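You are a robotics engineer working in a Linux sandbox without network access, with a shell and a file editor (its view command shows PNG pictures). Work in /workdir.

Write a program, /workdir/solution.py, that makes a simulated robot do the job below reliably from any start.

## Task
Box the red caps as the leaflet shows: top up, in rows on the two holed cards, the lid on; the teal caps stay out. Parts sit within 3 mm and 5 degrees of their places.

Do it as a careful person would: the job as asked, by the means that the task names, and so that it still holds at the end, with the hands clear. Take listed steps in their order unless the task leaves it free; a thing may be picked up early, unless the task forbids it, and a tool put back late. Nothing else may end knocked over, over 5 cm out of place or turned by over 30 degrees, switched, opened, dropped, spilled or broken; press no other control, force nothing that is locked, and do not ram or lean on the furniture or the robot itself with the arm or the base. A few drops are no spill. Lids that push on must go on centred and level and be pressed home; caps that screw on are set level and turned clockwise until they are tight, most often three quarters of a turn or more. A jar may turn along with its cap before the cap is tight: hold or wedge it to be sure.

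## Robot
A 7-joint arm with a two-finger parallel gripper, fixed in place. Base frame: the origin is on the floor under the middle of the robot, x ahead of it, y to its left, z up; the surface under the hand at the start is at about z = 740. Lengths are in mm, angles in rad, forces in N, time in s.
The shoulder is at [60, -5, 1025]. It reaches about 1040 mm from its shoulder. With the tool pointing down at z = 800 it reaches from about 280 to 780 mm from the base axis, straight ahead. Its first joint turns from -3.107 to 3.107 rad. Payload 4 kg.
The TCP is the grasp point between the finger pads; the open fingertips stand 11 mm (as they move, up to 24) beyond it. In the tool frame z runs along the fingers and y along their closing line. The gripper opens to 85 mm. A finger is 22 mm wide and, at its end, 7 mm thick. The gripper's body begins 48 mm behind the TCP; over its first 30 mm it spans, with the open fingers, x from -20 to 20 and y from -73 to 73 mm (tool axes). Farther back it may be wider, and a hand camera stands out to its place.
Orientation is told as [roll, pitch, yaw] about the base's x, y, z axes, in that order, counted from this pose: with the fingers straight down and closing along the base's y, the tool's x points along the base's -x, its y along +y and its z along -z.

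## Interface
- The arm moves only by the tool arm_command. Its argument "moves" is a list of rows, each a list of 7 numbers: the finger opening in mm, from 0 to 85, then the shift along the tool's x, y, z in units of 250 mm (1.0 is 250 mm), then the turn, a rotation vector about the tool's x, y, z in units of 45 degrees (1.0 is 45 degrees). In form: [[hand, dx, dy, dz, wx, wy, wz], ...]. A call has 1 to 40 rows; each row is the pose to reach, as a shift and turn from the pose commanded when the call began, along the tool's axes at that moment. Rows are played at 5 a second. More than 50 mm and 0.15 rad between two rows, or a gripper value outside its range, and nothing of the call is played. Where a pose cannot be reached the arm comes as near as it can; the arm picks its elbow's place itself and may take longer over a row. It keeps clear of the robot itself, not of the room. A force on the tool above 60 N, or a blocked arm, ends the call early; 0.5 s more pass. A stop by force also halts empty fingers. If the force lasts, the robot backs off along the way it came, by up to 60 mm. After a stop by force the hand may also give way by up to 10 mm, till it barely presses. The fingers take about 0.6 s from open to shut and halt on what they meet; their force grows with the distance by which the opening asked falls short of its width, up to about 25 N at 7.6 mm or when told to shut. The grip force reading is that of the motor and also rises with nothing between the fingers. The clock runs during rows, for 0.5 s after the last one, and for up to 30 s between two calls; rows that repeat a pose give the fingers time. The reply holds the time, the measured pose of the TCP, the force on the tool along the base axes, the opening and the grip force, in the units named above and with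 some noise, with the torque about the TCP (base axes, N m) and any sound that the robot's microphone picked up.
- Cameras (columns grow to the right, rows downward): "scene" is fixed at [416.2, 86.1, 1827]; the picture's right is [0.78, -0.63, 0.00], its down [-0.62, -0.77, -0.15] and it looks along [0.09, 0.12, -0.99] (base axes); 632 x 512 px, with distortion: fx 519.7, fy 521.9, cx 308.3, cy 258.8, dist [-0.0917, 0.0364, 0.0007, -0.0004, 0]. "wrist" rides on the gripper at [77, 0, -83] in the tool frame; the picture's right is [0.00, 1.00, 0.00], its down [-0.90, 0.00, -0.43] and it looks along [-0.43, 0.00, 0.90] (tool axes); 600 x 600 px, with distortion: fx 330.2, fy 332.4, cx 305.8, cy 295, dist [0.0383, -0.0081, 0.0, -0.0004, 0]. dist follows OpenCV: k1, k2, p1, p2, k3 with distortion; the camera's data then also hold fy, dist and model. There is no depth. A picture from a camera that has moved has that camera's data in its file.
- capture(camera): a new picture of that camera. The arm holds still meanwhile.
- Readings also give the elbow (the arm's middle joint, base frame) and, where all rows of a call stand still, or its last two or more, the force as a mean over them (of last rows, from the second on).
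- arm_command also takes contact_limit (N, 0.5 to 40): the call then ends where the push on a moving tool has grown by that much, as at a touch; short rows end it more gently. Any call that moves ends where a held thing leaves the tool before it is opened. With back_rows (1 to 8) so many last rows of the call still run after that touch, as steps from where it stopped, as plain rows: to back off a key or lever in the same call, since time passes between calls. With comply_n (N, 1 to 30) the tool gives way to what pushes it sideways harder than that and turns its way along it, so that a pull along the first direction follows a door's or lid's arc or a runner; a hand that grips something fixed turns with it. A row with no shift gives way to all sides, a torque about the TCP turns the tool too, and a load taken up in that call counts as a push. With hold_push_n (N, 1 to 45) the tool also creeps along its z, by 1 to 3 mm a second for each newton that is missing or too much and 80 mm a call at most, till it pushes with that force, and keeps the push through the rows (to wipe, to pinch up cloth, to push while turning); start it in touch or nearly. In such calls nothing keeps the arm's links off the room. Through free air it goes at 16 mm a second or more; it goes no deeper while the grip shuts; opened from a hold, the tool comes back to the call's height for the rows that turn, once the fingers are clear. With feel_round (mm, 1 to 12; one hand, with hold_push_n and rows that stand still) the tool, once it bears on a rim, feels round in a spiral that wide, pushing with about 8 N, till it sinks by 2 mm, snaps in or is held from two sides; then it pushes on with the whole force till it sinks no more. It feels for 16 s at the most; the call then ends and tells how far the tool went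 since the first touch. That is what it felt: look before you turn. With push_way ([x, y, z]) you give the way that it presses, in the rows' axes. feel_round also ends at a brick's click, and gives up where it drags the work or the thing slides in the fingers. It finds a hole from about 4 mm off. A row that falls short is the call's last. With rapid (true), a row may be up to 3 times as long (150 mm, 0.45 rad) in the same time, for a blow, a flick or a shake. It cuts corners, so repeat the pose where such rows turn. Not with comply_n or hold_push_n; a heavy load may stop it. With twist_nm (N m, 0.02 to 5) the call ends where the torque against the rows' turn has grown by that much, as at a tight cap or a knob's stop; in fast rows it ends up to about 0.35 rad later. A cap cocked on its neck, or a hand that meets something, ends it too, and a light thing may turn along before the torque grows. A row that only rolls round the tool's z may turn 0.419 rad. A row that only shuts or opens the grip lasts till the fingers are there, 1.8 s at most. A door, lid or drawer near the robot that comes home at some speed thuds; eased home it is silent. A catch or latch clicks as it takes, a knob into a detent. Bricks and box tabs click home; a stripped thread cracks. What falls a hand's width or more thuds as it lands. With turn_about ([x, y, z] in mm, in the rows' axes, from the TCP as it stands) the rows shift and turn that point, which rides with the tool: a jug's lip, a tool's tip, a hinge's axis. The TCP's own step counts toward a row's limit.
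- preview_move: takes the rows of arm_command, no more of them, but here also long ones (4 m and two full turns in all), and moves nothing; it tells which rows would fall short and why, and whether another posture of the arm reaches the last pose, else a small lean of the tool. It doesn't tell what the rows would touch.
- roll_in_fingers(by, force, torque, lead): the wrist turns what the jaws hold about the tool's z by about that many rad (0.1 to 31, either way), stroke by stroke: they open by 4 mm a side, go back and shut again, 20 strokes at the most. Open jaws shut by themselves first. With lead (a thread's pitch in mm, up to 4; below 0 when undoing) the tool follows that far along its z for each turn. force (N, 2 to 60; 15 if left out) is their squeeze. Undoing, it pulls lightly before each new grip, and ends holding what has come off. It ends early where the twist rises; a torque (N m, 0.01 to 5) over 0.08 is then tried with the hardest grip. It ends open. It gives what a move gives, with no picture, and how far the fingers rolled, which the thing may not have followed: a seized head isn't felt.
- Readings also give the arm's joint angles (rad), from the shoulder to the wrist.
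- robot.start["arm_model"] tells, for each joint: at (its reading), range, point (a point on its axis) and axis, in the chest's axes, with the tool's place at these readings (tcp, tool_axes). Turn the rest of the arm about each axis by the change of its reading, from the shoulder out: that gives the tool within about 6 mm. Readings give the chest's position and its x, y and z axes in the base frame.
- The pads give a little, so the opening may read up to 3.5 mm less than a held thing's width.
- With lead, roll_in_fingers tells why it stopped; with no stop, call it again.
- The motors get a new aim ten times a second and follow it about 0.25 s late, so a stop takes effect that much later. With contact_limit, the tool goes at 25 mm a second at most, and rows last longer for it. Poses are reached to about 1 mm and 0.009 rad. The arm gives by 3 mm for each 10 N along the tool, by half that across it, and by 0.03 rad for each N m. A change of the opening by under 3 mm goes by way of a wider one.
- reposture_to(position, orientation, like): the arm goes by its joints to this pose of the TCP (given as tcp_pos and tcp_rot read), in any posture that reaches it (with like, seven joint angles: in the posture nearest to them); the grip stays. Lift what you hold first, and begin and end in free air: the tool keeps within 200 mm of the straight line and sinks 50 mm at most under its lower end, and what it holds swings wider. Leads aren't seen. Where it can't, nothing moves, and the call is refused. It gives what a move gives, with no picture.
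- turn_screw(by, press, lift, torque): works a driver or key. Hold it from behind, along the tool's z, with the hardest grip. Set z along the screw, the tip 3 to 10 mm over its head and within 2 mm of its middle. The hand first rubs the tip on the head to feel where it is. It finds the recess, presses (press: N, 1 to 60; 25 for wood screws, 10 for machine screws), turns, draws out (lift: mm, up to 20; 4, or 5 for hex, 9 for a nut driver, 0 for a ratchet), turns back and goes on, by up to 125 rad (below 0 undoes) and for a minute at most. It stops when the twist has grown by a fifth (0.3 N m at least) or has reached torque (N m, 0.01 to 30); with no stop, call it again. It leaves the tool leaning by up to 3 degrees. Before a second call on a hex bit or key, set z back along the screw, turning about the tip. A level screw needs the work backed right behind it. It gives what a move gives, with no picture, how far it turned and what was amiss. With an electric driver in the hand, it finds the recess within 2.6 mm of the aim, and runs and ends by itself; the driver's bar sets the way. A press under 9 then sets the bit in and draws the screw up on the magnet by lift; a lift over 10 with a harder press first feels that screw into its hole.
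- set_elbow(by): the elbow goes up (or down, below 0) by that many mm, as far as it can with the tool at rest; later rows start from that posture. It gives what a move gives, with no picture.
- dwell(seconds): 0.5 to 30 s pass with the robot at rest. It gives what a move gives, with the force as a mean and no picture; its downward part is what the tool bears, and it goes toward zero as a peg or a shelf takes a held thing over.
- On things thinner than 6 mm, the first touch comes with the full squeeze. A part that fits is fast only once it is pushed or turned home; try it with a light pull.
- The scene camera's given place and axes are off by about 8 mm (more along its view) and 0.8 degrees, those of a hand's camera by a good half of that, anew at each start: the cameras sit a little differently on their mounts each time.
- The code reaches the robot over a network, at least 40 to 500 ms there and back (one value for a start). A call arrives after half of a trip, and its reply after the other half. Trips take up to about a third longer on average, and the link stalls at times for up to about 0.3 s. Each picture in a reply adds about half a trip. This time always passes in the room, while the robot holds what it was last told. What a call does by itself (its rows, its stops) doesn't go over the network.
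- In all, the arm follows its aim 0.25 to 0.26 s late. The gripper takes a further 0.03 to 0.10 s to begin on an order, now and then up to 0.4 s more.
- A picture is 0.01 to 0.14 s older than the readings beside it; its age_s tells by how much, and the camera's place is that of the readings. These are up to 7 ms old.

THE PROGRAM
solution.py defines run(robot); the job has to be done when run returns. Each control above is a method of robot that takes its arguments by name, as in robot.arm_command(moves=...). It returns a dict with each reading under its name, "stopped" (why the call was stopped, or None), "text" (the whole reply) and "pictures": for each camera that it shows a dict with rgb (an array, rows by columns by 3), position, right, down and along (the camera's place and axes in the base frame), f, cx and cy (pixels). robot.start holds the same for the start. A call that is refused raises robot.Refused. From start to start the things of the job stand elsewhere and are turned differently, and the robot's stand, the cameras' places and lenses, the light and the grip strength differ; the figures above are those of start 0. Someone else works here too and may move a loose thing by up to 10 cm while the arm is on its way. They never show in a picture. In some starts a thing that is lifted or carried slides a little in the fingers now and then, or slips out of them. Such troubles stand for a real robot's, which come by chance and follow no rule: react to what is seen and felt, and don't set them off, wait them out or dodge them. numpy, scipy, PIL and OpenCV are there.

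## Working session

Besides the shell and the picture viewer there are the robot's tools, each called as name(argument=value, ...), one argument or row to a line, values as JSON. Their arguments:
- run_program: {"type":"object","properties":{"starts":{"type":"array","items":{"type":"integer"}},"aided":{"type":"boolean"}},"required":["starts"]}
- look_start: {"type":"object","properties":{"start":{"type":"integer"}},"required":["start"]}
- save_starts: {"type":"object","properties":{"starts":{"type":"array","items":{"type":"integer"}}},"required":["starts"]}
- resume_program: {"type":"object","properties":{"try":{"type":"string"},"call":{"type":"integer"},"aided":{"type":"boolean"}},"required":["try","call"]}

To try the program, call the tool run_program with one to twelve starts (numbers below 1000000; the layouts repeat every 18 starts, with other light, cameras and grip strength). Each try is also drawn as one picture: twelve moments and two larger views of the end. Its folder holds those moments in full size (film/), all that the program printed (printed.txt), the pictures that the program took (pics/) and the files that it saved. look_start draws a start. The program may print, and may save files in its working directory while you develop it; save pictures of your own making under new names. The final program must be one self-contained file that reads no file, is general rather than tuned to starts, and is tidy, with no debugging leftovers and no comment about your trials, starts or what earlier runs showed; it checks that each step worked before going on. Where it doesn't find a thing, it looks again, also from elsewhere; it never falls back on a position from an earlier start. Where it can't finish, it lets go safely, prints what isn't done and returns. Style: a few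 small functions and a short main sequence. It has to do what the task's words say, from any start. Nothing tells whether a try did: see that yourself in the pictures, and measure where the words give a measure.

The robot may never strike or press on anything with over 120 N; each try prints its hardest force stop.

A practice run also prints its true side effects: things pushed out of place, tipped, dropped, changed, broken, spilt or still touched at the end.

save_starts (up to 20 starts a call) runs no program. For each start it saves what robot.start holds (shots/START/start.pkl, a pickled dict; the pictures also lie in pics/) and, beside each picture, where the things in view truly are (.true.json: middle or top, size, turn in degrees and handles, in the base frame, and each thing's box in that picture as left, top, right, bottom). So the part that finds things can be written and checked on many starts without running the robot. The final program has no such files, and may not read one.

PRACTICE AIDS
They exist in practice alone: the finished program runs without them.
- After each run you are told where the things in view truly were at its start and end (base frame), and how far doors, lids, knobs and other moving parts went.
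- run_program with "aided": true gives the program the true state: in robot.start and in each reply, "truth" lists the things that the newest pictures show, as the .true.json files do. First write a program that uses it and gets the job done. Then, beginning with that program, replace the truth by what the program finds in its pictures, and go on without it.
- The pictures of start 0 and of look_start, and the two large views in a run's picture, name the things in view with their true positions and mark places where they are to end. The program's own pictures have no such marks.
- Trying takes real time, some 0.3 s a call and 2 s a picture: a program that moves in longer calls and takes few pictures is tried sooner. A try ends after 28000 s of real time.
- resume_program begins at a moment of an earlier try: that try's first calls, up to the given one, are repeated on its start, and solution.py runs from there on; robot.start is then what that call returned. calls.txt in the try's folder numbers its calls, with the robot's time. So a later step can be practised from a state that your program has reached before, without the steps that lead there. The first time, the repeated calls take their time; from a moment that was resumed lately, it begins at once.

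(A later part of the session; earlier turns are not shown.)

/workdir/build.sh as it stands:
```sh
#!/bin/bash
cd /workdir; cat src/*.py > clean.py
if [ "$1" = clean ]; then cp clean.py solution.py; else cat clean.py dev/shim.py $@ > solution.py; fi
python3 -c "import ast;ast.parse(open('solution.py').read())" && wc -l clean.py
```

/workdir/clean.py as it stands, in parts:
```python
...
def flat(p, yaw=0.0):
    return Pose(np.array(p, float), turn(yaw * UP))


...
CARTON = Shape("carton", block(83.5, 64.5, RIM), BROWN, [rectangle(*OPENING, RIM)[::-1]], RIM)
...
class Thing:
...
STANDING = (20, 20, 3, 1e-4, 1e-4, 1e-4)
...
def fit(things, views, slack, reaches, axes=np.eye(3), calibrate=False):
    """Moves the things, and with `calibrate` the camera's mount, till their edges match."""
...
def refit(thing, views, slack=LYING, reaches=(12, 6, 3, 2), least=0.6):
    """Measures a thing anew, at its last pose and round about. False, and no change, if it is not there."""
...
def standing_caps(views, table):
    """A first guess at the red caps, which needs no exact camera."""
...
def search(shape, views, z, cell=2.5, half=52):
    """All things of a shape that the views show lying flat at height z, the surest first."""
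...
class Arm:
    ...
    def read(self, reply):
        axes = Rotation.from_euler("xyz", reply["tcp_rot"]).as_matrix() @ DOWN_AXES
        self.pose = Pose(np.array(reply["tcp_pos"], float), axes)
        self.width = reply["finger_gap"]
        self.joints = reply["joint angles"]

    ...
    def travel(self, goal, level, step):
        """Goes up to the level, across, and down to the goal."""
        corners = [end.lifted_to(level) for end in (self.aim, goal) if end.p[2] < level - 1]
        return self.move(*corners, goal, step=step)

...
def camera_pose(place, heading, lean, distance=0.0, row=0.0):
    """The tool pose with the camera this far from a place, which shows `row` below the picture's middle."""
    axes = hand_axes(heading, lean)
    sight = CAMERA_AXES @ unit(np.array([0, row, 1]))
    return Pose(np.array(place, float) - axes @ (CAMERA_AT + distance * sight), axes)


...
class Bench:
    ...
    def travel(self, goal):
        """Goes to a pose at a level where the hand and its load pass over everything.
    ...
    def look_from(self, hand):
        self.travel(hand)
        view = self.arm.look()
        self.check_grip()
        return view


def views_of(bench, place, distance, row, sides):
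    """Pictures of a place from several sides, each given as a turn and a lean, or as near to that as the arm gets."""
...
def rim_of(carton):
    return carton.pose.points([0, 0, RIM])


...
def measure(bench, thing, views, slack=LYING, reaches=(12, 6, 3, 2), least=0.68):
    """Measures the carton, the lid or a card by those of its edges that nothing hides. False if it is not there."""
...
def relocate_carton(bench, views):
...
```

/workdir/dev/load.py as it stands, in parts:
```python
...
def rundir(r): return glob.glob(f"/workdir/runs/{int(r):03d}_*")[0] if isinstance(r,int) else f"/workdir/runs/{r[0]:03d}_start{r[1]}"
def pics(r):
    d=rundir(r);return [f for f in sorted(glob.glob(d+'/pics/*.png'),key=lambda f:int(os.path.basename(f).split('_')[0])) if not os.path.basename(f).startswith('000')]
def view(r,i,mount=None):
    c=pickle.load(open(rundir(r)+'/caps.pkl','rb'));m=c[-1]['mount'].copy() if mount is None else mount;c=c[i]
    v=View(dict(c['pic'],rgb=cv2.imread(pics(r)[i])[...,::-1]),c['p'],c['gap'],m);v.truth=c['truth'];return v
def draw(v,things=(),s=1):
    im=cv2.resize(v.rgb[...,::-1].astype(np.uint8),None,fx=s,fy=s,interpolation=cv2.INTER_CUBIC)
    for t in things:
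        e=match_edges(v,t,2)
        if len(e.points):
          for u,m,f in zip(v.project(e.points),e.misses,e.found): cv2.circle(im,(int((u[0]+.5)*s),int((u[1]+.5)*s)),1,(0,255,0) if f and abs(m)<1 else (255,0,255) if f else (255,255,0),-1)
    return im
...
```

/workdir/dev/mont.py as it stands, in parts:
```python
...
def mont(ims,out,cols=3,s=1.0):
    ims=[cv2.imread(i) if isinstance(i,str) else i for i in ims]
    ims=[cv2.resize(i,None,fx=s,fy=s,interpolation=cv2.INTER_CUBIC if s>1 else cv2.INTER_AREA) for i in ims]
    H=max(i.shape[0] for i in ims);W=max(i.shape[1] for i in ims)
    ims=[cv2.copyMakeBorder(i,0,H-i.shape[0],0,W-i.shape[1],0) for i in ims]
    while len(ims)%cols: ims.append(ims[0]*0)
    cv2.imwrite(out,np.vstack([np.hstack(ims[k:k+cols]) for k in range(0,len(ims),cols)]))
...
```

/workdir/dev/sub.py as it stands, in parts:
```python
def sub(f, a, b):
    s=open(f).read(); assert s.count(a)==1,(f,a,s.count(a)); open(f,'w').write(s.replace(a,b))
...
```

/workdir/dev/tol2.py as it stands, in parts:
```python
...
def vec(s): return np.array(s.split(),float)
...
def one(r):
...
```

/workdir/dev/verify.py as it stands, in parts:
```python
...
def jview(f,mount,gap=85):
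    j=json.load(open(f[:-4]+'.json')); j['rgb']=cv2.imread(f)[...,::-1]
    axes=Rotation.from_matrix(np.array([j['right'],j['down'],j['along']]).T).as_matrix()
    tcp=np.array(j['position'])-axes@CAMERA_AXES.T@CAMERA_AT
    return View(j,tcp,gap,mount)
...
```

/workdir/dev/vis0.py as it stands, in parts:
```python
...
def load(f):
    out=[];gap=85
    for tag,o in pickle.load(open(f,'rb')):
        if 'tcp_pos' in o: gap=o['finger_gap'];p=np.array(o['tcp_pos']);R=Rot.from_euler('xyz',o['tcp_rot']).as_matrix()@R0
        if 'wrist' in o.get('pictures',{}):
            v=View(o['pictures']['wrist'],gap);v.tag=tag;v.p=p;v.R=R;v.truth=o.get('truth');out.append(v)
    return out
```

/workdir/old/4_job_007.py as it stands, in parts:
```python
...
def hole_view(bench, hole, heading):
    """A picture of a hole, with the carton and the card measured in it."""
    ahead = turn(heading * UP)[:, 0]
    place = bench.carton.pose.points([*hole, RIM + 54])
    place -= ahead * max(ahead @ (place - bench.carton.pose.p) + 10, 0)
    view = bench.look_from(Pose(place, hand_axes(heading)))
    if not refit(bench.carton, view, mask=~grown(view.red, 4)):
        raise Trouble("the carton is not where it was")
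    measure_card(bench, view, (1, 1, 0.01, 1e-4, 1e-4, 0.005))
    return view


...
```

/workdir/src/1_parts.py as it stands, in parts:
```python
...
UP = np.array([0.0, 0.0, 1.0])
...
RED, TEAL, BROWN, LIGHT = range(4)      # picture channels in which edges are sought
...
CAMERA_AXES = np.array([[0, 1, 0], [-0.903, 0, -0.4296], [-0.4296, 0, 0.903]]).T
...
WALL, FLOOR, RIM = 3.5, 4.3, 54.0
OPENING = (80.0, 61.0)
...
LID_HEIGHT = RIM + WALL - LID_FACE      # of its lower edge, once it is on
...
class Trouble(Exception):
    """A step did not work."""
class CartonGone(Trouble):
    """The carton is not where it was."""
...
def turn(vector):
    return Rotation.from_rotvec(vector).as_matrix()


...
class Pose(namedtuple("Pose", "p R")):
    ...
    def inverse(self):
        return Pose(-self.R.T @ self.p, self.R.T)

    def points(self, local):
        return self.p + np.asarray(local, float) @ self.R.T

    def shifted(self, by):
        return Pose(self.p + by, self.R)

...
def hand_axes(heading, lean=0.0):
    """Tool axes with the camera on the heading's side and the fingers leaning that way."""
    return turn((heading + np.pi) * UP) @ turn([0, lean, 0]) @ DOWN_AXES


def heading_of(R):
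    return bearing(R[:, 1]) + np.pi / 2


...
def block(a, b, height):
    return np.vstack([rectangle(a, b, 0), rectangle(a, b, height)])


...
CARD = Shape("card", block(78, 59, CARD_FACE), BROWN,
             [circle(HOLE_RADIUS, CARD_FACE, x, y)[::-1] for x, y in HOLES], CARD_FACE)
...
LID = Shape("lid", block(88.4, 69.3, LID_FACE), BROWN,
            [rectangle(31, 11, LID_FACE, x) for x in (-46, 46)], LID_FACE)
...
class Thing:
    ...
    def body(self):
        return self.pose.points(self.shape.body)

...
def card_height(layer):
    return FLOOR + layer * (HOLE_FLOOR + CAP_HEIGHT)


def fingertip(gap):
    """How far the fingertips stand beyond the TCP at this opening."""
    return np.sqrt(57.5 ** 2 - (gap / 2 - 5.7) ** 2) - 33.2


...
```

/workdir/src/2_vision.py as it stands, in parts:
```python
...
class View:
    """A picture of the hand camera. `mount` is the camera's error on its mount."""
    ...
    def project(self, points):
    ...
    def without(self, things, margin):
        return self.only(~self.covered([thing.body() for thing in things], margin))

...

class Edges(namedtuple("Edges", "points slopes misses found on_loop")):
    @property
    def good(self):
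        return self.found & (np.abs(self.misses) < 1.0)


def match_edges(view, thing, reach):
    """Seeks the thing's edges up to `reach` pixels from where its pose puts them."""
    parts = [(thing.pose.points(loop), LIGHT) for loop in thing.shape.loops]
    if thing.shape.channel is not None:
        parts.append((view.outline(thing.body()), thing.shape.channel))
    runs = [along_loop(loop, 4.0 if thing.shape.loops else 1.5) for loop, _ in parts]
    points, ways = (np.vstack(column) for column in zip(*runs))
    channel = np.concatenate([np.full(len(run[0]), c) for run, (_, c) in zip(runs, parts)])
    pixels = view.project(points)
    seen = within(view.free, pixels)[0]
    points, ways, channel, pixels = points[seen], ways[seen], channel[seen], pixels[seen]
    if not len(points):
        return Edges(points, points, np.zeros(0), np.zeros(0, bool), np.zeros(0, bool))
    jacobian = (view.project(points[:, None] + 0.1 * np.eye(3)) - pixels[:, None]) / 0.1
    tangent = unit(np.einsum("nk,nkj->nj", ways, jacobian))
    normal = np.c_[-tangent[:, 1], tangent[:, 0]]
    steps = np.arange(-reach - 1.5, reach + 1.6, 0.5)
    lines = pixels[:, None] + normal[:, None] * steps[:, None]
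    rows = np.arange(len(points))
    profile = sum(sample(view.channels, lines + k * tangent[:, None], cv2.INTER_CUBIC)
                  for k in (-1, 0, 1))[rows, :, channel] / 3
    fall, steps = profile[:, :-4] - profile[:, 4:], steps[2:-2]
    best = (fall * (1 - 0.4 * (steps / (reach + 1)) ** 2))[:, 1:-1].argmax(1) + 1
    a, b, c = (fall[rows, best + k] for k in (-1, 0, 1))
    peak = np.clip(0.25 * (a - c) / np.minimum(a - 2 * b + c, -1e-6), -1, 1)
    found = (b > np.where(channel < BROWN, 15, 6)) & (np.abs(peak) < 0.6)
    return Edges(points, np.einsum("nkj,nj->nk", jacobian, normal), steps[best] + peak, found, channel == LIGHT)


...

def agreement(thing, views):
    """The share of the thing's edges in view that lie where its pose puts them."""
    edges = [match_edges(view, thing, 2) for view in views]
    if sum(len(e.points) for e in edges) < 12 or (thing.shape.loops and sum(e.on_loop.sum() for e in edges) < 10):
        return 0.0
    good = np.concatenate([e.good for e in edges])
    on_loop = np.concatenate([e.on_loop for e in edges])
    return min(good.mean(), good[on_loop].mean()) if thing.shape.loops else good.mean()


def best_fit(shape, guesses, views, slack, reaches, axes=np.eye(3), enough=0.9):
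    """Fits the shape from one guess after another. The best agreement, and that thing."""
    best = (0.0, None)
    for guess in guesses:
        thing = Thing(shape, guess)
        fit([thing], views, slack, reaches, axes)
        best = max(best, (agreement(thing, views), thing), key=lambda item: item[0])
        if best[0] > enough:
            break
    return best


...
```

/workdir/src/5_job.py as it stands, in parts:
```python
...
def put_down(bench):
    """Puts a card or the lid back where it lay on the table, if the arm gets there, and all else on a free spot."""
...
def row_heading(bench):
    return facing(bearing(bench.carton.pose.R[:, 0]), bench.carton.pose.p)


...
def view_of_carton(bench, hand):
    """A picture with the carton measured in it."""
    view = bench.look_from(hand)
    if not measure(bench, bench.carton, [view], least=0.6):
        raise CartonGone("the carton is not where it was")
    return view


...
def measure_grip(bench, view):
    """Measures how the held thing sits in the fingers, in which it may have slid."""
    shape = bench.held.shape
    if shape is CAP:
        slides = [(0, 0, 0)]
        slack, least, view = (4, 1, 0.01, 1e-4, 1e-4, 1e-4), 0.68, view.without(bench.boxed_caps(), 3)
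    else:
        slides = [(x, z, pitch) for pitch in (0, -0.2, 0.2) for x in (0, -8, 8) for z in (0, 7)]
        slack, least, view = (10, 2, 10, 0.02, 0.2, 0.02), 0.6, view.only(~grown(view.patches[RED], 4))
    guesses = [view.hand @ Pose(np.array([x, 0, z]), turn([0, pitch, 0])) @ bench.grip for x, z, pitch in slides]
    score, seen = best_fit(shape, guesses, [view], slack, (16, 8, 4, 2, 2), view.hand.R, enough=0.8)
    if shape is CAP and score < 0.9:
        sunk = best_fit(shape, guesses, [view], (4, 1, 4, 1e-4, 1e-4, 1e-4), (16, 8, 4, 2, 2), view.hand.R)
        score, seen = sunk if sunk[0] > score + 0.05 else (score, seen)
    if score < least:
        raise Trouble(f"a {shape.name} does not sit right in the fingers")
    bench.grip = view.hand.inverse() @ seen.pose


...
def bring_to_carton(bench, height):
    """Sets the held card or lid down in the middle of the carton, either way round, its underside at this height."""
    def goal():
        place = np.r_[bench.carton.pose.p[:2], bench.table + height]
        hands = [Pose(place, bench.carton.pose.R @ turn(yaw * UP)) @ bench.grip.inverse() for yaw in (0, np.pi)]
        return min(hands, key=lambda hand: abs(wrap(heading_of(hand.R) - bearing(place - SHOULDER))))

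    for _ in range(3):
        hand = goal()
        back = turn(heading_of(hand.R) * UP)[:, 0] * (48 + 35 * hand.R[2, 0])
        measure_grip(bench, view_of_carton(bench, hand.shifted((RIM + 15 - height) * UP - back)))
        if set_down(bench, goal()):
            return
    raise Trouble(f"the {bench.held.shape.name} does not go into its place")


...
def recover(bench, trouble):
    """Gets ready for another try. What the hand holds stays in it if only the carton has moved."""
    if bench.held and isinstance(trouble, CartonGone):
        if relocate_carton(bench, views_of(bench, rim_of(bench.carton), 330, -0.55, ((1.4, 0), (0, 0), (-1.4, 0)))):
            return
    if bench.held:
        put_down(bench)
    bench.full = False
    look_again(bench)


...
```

```bash
cd /workdir; cat > dev/t7.py <<'EOF'
exec(open('/workdir/dev/tol2.py').read().split("def one(r)")[0])
ims=[]
for r,n in (((13,22),51),((12,22),109),((12,22),24),((12,22),70)):
    L=open(rundir(r)+'/dbg.txt').read().split('\n'); k=[i for i,l in enumerate(L) if f' pic {n} ' in l][0]
    print(r,*[l[:200] for l in L[k:k+3]],sep='\n')
    c=re.search(r'refit carton True ag \S+ \[(.*?)\] r\[(.*?)\]',L[k+1]); v=view(r,n)
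    th=Thing(CARTON,flat(vec(c[1]),np.radians(vec(c[2])[2]))); refit(th,[v]); ims.append(draw(v,[th],2)[100:900,200:1000])
mont(ims,'/workdir/dev/t.png',2)
R=pickle.load(open('/workdir/dev/tol2.pkl','rb'))
print([(r[0],round(r[2],2),round(r[3],2),r[5],r[6]) for r in R if r[1] and r[3]<.85])
EOF
python3 dev/t7.py
```

```text
(13, 22)
[262 560s]   pic 51 [536.1 222.4 847.1] q [ 0.2  0.7 -0.4  1.5  0.3  1.   0.9]
[262 560s] refit carton True ag 0.70 [567.1 231.  739.7] r[ -0.   -0.  -92.5]
[262 560s] refit card False ag 0.52 [567.4 230.8 744.3] r[  0.    0.3 -93. ]
(12, 22)
[613 1326s]   pic 109 [570.9 228.9 880.9] q [ 0.2  0.8 -0.5  1.3  0.4  1.1  0.8]
[613 1326s] refit carton True ag 0.75 [574.2 260.4 740. ] r[  0.   -0.  -93.2]
[613 1326s] TOPS 1 (-1.5,-1.7;0.98) (-2.6,-1.2;0.94) (-2.2,-1.5;0.89) (-3.8,-1.8;0.82) (-3.2,-1.8;0.97) card [ 0.2 -0.5  4.5]
(12, 22)
[137 300s]   pic 24 [569.9 228.7 880.4] q [ 0.4  0.7 -0.1  1.3  0.1  1.1  1. ]
[137 300s] refit carton True ag 0.75 [569.6 260.3 740.1] r[  0.   -0.  -93.2]
[137 300s] TOPS 1 (-2.3,-1.1;0.73) (-3.4,-0.3;0.74) (-2.9,0.2;0.94) (-2.8,0.0;0.97) card [-0.1  0.3  4.5]
(12, 22)
[401 856s]   pic 70 [568.4 229.6 880.8] q [ 0.2  0.8 -0.3  1.3  0.3  1.1  0.9]
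[401 856s] refit carton True ag 0.77 [571.  260.9 740.3] r[  0.   -0.  -93.7]
[401 856s] TOPS 1 (-2.8,-0.4;0.85) (-3.3,0.2;0.77) (-3.2,-0.5;0.94) (-3.2,-0.5;0.95) (-1.2,-0.7;0.98) (-2.3,-0.0;0.94) (-3.4,0.3;0.97) card [ 0.3 -0.4  4.5]
[('above', np.float64(0.77), np.float64(0.24), (12, 22), 24), ('above', np.float64(0.78), np.float64(0.29), (12, 22), 70), ('above', np.float64(0.75), np.float64(0.23), (12, 22), 109), ('above', np.float64(0.76), np.float64(0.28), (12, 22), 154), ('above', np.float64(0.78), np.float64(0.24), (12, 22), 180), ('above', np.float64(0.83), np.float64(0.28), (12, 22), 216), ('card', np.float64(0.91), np.float64(0.84), (12, 22), 265), ('cap', np.float64(0.72), np.float64(0.16), (13, 22), 51), ('cap', np.float64(0.71), np.float64(0.13), (13, 22), 52), ('cap', np.float64(0.87), np.float64(0.82), (14, 3), 26)]
```

View /workdir/dev/t.png

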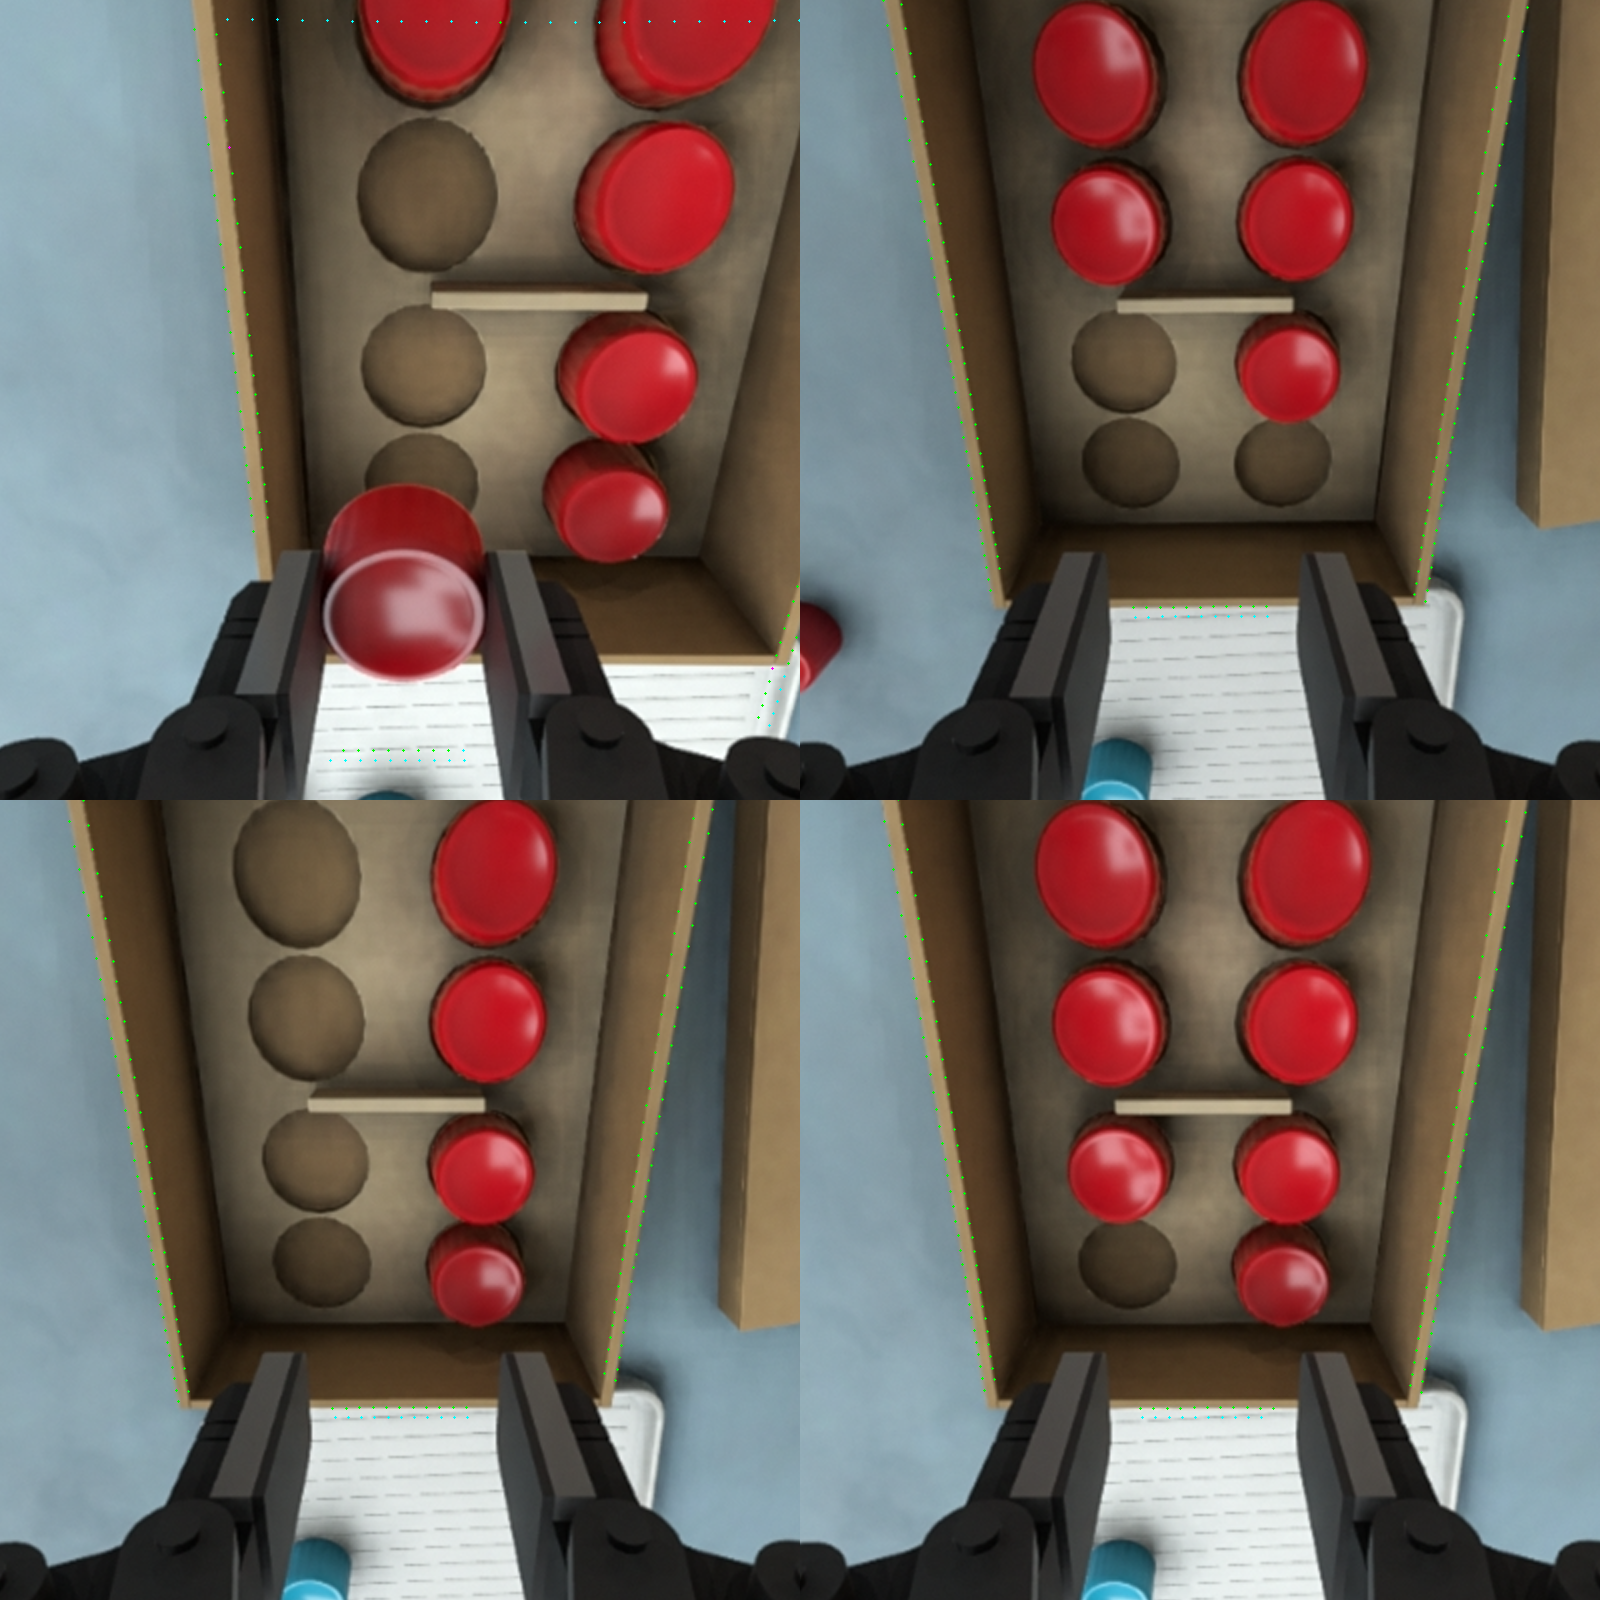

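```bash
cd /workdir; cp solution.py old/final_v1.py; cp -r src old/src_v1; python3 dev/sub.py 2>&1 | head -5; cat dev/sub.py; cat dev/x_move.py; grep -n "CartonGone\|view_of_carton\|\.good" src/*.py
```

```text
def sub(f, a, b):
    s=open(f).read(); assert s.count(a)==1,(f,a,s.count(a)); open(f,'w').write(s.replace(a,b))
def block(f, start, end, new):
    s=open(f).read(); i=s.index(start); j=s.index(end,i+1); open(f,'w').write(s[:i]+new+s[j:])

# ---- practice only: falsify the believed place of the carton, to exercise the recovery
_M = {'n': 0, 'checks': 0}
def _rng(b):
    if 'rng' not in _M:
        r = _M['rng'] = np.random.default_rng([2, int(abs(b.carton.pose.p[1]) * 7), int(b.carton.pose.p[0])])
        d = r.choice(np.arange(2, 19), 4, replace=False)
        _M['before'], _M['after'] = {int(d[0]), int(d[1]), (1, 10, 19)[r.integers(3)]}, {int(d[2]), int(d[3])}
        _M['doubt'] = set(r.choice(np.arange(1, 16), 2, replace=False)); _M['quit'] = r.random() < 0.2
        L('FAULTS', _M)
    return _M['rng']
def _shove(b):
    r = _rng(b); by = turn(r.uniform(0, 6.3) * UP)[:, 0] * r.uniform(15, 100)
    b.carton.pose = b.carton.pose.shifted(by); L('SHOVE', by)
_co = close_on
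def close_on(b, *a):
    ok = _co(b, *a); _rng(b); _M['n'] += ok
    if ok and _M['n'] in _M['before']: _shove(b)
    if ok and _M['quit'] and _M['n'] == 14: b.troubles = 99; raise Trouble('practice')
    return ok
_mg = measure_grip
def measure_grip(b, v):
    _mg(b, v)
    if _M['n'] in _M['after']: _M['after'].discard(_M['n']); _shove(b)
_si = stands_in
def stands_in(b, hole, views):
    r = _si(b, hole, views)
    if len(views) == 1 and _M['n'] in _M['doubt']: L('DOUBT'); return False
    return r
src/1_parts.py:44:class CartonGone(Trouble):
src/2_vision.py:163:    good = np.concatenate([e.good for e in edges])
src/4_bench.py:139:        thing.pose = max(leaning, key=lambda seen: sum(match_edges(view, seen, 2).good.sum() for view in views)).pose
src/5_job.py:162:def view_of_carton(bench, hand):
src/5_job.py:166:        raise CartonGone("the carton is not where it was")
src/5_job.py:175:    return view_of_carton(bench, hand)
src/5_job.py:229:        measure_grip(bench, view_of_carton(bench, hand.shifted((RIM + 15 - height) * UP - back)))
src/5_job.py:263:    view = view_of_carton(bench, Pose(place, hand_axes(heading)))
src/5_job.py:345:    if bench.held and isinstance(trouble, CartonGone):
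```

```bash
cd /workdir; cat > /tmp/ed.py <<'EOF'
import sys; sys.path.insert(0,'/workdir/dev')
from sub import sub, block
sub('src/1_parts.py','''class CartonGone(Trouble):
    """The carton is not where it was."""''','''class CartonMoved(Trouble):
    """The carton has been found in another place."""''')
f='src/2_vision.py'
block(f,'class Edges(namedtuple(','def match_edges','''Edges = namedtuple("Edges", "points slopes misses found good on_loop")


''')
sub(f,'''        return Edges(points, points, np.zeros(0), np.zeros(0, bool), np.zeros(0, bool))''',
'''        return Edges(points, points, np.zeros(0), *np.zeros((3, 0), bool))''')
sub(f,'''    return Edges(points, np.einsum("nkj,nj->nk", jacobian, normal), steps[best] + peak, found, channel == LIGHT)''',
'''    slopes, misses = np.einsum("nkj,nj->nk", jacobian, normal), steps[best] + peak
    allowed = np.maximum(1, 0.5 * np.linalg.norm(slopes, axis=1)) if thing.shape is CARTON else 1
    return Edges(points, slopes, misses, found, found & (np.abs(misses) < allowed), channel == LIGHT)''')
block(f,'def agreement(','def best_fit','''def agreement(thing, views):
    """The share of the thing's edges in view that lie where its pose puts them.

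    Its loops must agree by themselves too, and so must the carton's ends and its sides.
    """
    if not views:
        return 0.0
    edges = Edges(*map(np.concatenate, zip(*(match_edges(view, thing, 2) for view in views))))
    groups = [edges.good]
    if thing.shape.loops:
        groups.append(edges.good[edges.on_loop])
    if thing.shape is CARTON:
        x, y = (np.abs(thing.pose.inverse().points(edges.points)[:, :2]) - OPENING).T
        groups += [edges.good[x > y], edges.good[x <= y]]
    return min(group.mean() if len(group) >= 12 else 0.0 for group in groups)


''')
f='src/5_job.py'
block(f,'def view_of_carton(','def measure_grip','''def measure_carton(bench, view):
    """Measures the carton in a close picture, and in doubt from farther off."""
    if measure(bench, bench.carton, [view], least=0.6):
        return
    hand, before = bench.arm.aim, bench.carton.body()
    if not relocate_carton(bench, views_of(bench, rim_of(bench.carton), 330, -0.55, ((1.4, 0), (0, 0), (-1.4, 0)))):
        raise Trouble("the carton is not where it was")
    if np.abs(bench.carton.body() - before).max() > 5:
        raise CartonMoved("the carton has been moved")
    bench.travel(hand)


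def view_from_above(bench):
    """A picture of the whole carton between the wide open fingers, with the carton measured in it."""
    hand = camera_pose(rim_of(bench.carton), row_heading(bench), 0.0, 180, -0.06)
    bench.travel(hand)
    bench.arm.grip(85)
    view = bench.look_from(hand)
    measure_carton(bench, view)
    return view


''')
sub(f,'''    bench.grip = view.hand.inverse() @ seen.pose
''','''    bench.held.pose, bench.grip = seen.pose, view.hand.inverse() @ seen.pose
''')
sub(f,'''        back = turn(heading_of(hand.R) * UP)[:, 0] * (48 + 35 * hand.R[2, 0])
        measure_grip(bench, view_of_carton(bench, hand.shifted((RIM + 15 - height) * UP - back)))
''','''        back = turn(heading_of(hand.R) * UP)[:, 0] * (30 + 58 * hand.R[2, 0])       # so that the far wall shows
        view = bench.look_from(hand.shifted((RIM + 15 - height) * UP - back))
        measure_grip(bench, view)
        measure_carton(bench, view)
''')
sub(f,'''    view = view_of_carton(bench, Pose(place, hand_axes(heading)))
''','''    view = bench.look_from(Pose(place, hand_axes(heading)))
    measure_carton(bench, view)
''')
sub(f,'''    if bench.held and isinstance(trouble, CartonGone):
        if relocate_carton(bench, views_of(bench, rim_of(bench.carton), 330, -0.55, ((1.4, 0), (0, 0), (-1.4, 0)))):
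            return
    if bench.held:
        put_down(bench)
''','''    if bench.held:
        if isinstance(trouble, CartonMoved):
            return
        put_down(bench)
''')
EOF
python3 /tmp/ed.py && cat > dev/t8.py <<'EOF'
exec(open('/workdir/dev/load.py').read())
rng=np.random.default_rng(0)
carton=Thing(CARTON,flat([575,0,740],np.pi/2*-1))
for shape,height in ((CARD,card_height(0)),(LID,LID_HEIGHT)):
  for lean in np.radians([0,4,10,20,30,40,48]):
    res=[]
    for _ in range(40):
        th=Thing(shape,carton.pose@flat([0,0,height])); heading=np.pi/2
        axes=hand_axes(heading,lean); tip=(shape.top+3)*UP+np.sin(lean)*(turn(heading*UP)@[10,0,11])
        hand=th.pose@Pose(tip-axes[:,2]*fingertip(WALL),axes); grip=hand.inverse()@th.pose
        grip=Pose(np.array([rng.uniform(-8,8),0,rng.uniform(0,7)]),turn([0,rng.uniform(-.2,.2),0]))@grip
        back=turn(heading_of(hand.R)*UP)[:,0]*(30+58*hand.R[2,0]); hand=hand.shifted((RIM+15-height)*UP-back)
        A=hand.R@CAMERA_AXES
        v=View(dict(right=A[:,0],down=A[:,1],along=A[:,2],f=330.2,fy=332.4,cx=305.8,cy=295,dist=[.0383,-.0081,0,0,0],rgb=np.zeros((600,600,3))),hand.p,4,np.r_[rng.normal(0,3,3),rng.normal(0,.006,3)])
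        v=v.without([Thing(shape,hand@grip)],8); e=match_edges(v,carton,2)
        x,y=(np.abs(carton.pose.inverse().points(e.points)[:,:2])-OPENING).T
        res.append(((x>y).sum(),(x<=y).sum(),v.project(carton.pose.points([0,64.5,RIM]))[1]))
    print(shape.name,round(np.degrees(lean)),np.min(res,0),np.median(res,0),np.max(res,0))
EOF
python3 dev/t8.py
```

```text
card 0 [20.   82.   47.39] [30.   83.   78.12] [ 42.    83.   103.84]
card 4 [23.   83.   57.46] [35.   83.   75.42] [46.   83.   96.54]
card 10 [26.   83.   57.87] [38.   83.   82.04] [51.   83.   91.73]
card 20 [28.   83.   56.37] [46.   83.   93.55] [ 58.    83.   111.86]
card 30 [ 32.    83.   100.35] [ 50.   83.  109.6] [ 70.    83.   128.69]
card 40 [ 38.    83.   126.99] [ 59.    83.   137.49] [ 74.    83.   151.93]
card 48 [ 30.    83.   147.42] [ 54.5   83.   159.59] [ 78.   83.  176.5]
lid 0 [ 7.   83.   58.36] [19.  83.  79.4] [ 34.    83.   106.76]
lid 4 [10.   83.   62.72] [20.   83.   80.75] [ 35.    83.   110.42]
lid 10 [10.   83.   62.08] [26.5  83.   88.33] [ 42.    83.   108.97]
lid 20 [14.   83.   88.56] [ 33.    83.   102.02] [ 50.    83.   117.54]
lid 30 [ 14.    83.   110.09] [ 29.5   83.   126.48] [ 54.    83.   140.59]
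lid 40 [  6.    83.   141.39] [ 34.    83.   153.42] [ 57.    83.   166.77]
lid 48 [ 14.    83.   167.09] [ 37.    83.   174.45] [ 62.    83.   184.45]
```

```bash
cd /workdir; sed -i 's/(30 + 58 \* hand.R\[2, 0\])/(36 + 60 * hand.R[2, 0])/' src/5_job.py; sed -i 's/(30+58\*/(36+60*/' dev/t8.py; python3 dev/t8.py; sed -i '/^def good(self)/d;/^Edges.good=/d' dev/tol2.py; time python3 dev/tol2.py '01[234]'
```

```text
card 0 [26.   82.   22.72] [36.   83.   55.52] [50.   83.   82.87]
card 4 [30.   83.   35.15] [42.   83.   53.78] [51.   83.   75.96]
card 10 [34.   83.   36.94] [46.   83.   62.46] [58.   83.   72.75]
card 20 [34.   83.   38.54] [53.   83.   76.89] [66.  83.  96.3]
card 30 [39.   83.   87.13] [58.  83.  96.1] [ 76.    83.   115.03]
card 40 [ 46.    83.   115.87] [ 66.    83.   126.62] [ 79.    83.   141.26]
card 48 [ 38.    83.   138.25] [ 62.    83.   150.48] [ 84.    83.   167.42]
lid 0 [14.  83.  36.2] [26.   83.   58.91] [39.  83.  88.1]
lid 4 [15.   83.   42.08] [26.   83.   60.89] [42.   83.   92.71]
lid 10 [18.   83.   42.96] [34.   83.   70.17] [47.   83.   91.61]
lid 20 [22.   83.   72.56] [39.   83.   86.76] [ 55.   83.  102.6]
lid 30 [22.   83.   97.24] [ 35.    83.   114.01] [ 60.    83.   128.46]
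lid 40 [ 14.    83.   130.92] [ 42.    83.   142.95] [ 63.    83.   156.29]
lid 48 [ 22.    83.   158.08] [ 44.5   83.   165.66] [ 70.   83.  175.8]
card 63 true ag [0.  0.  0.9] dir [0.84 0.87 0.97] | moved 630 false at .6/.7/.75/.8 [np.int64(1), np.int64(1), np.int64(1), np.int64(0)] with dir>.6 1 errs [14.26]
lid 30 true ag [0.95 0.95 0.98] dir [0.95 0.95 0.98] | moved 300 false at .6/.7/.75/.8 [np.int64(0), np.int64(0), np.int64(0), np.int64(0)] with dir>.6 0 errs []
cap 556 true ag [0.13 0.95 0.99] dir [0.13 0.95 0.99] | moved 556 false at .6/.7/.75/.8 [np.int64(0), np.int64(0), np.int64(0), np.int64(0)] with dir>.6 0 errs []
above 689 true ag [0.24 0.89 1.  ] dir [0.24 0.89 1.  ] | moved 689 false at .6/.7/.75/.8 [np.int64(0), np.int64(0), np.int64(0), np.int64(0)] with dir>.6 0 errs []
[('card', True, 0.0, np.float64(0.9767441860465116), 0, (12, 22), 11), ('card', True, 0.0, np.float64(0.9791666666666666), 0, (12, 28), 55), ('card', True, 0.0, np.float64(1.0), 0, (13, 17), 11), ('card', True, 0.0, np.float64(0.9743589743589743), 0, (13, 22), 21), ('card', True, 0.0, np.float64(1.0), 0, (14, 7), 86), ('cap', True, np.float64(0.1346153846153846), np.float64(0.1346153846153846), 0, (13, 22), 52), ('cap', True, np.float64(0.17307692307692307), np.float64(0.17307692307692307), 0, (13, 22), 51), ('above', True, np.float64(0.24), np.float64(0.24), 0, (12, 22), 24)]
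real	1m46.310s
user	3m7.665s
sys	0m6.972s
```

```bash
cd /workdir; cat > dev/t9.py <<'EOF'
exec(open('/workdir/dev/verify.py').read().split("def one(r)")[0])
def one(r):
    fs=pics(r); mount=np.zeros(6); views=[jview(f,mount) for f in fs[:7]]
    caps=standing_caps(views,740.); fit(caps,views,STANDING,(10,8,5,3,2),calibrate=True)
    c=search(CARTON,views,740.)
    return r,[round(agreement(t,views),2) for t in c],c[0].pose.p if c else None
if __name__=='__main__':
    rs=[(int(os.path.basename(d)[:3]),int(d.split('start')[1])) for d in sorted(glob.glob('/workdir/runs/01[256]_*'))]
    with Pool(2) as p:
        for x in p.map(one,rs): print(*x)
EOF
time python3 dev/t9.py; ./build.sh dev/x_move.py
```

```text
(12, 18) [np.float64(0.98)] [577.59 198.31 740.7 ]
(12, 19) [np.float64(0.97)] [620.39  62.97 739.03]
(12, 20) [np.float64(0.97)] [554.6 178.8 739.9]
(12, 21) [np.float64(1.0)] [621.74  59.46 739.52]
(12, 22) [np.float64(0.98)] [567.86 261.97 740.  ]
(12, 23) [np.float64(0.96)] [557.09 106.83 739.54]
(12, 25) [np.float64(0.96)] [572.59 190.81 739.5 ]
(12, 28) [np.float64(0.96)] [552.42 252.06 739.33]
(12, 29) [np.float64(0.93)] [569.89 177.03 740.28]
(12, 33) [np.float64(0.98)] [447.87 115.47 739.84]
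(12, 34) [np.float64(0.95)] [572.48 229.96 740.  ]
(12, 35) [np.float64(0.98)] [573.84 259.97 740.71]
(15, 36) [np.float64(0.97)] [578.54 198.03 741.05]
(15, 37) [np.float64(0.97)] [620.45  63.67 740.43]
(15, 38) [np.float64(0.94)] [555.42 177.8  739.7 ]
(15, 39) [np.float64(0.99)] [621.59  59.01 739.18]
(15, 40) [np.float64(0.99)] [567.71 263.23 740.2 ]
(15, 41) [np.float64(0.96)] [557.62 106.49 740.51]
(15, 42) [np.float64(0.98)] [573.81 119.89 739.59]
(15, 43) [np.float64(0.96)] [572.89 189.14 739.65]
(15, 44) [np.float64(0.96)] [ 565.98 -108.21  739.39]
(15, 45) [np.float64(0.99)] [574.11  86.46 739.81]
(15, 46) [np.float64(0.98)] [551.87 251.63 740.36]
(15, 47) [np.float64(0.96)] [571.67 176.01 739.77]
(16, 24) [np.float64(0.96)] [572.98 118.88 740.2 ]
(16, 26) [np.float64(0.96)] [ 565.27 -107.89  740.36]
(16, 27) [np.float64(0.98)] [575.44  87.14 739.26]
(16, 30) [np.float64(0.96)] [576.6  182.32 740.44]
(16, 31) [np.float64(0.99)] [580.28 261.12 739.56]
(16, 32) [np.float64(0.98)] [558.63 205.36 739.83]
(16, 48) [np.float64(0.96)] [577.8  182.06 740.7 ]
(16, 49) [np.float64(0.99)] [581.05 260.18 739.77]
(16, 50) [np.float64(0.93)] [559.66 204.87 739.71]
(16, 51) [np.float64(0.99)] [448.14 115.5  739.45]
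(16, 52) [np.float64(0.98)] [571.47 231.05 739.76]
(16, 53) [np.float64(0.97)] [573.24 259.73 740.71]
1337 clean.py
real	2m16.132s
user	3m53.644s
sys	0m6.433s
```

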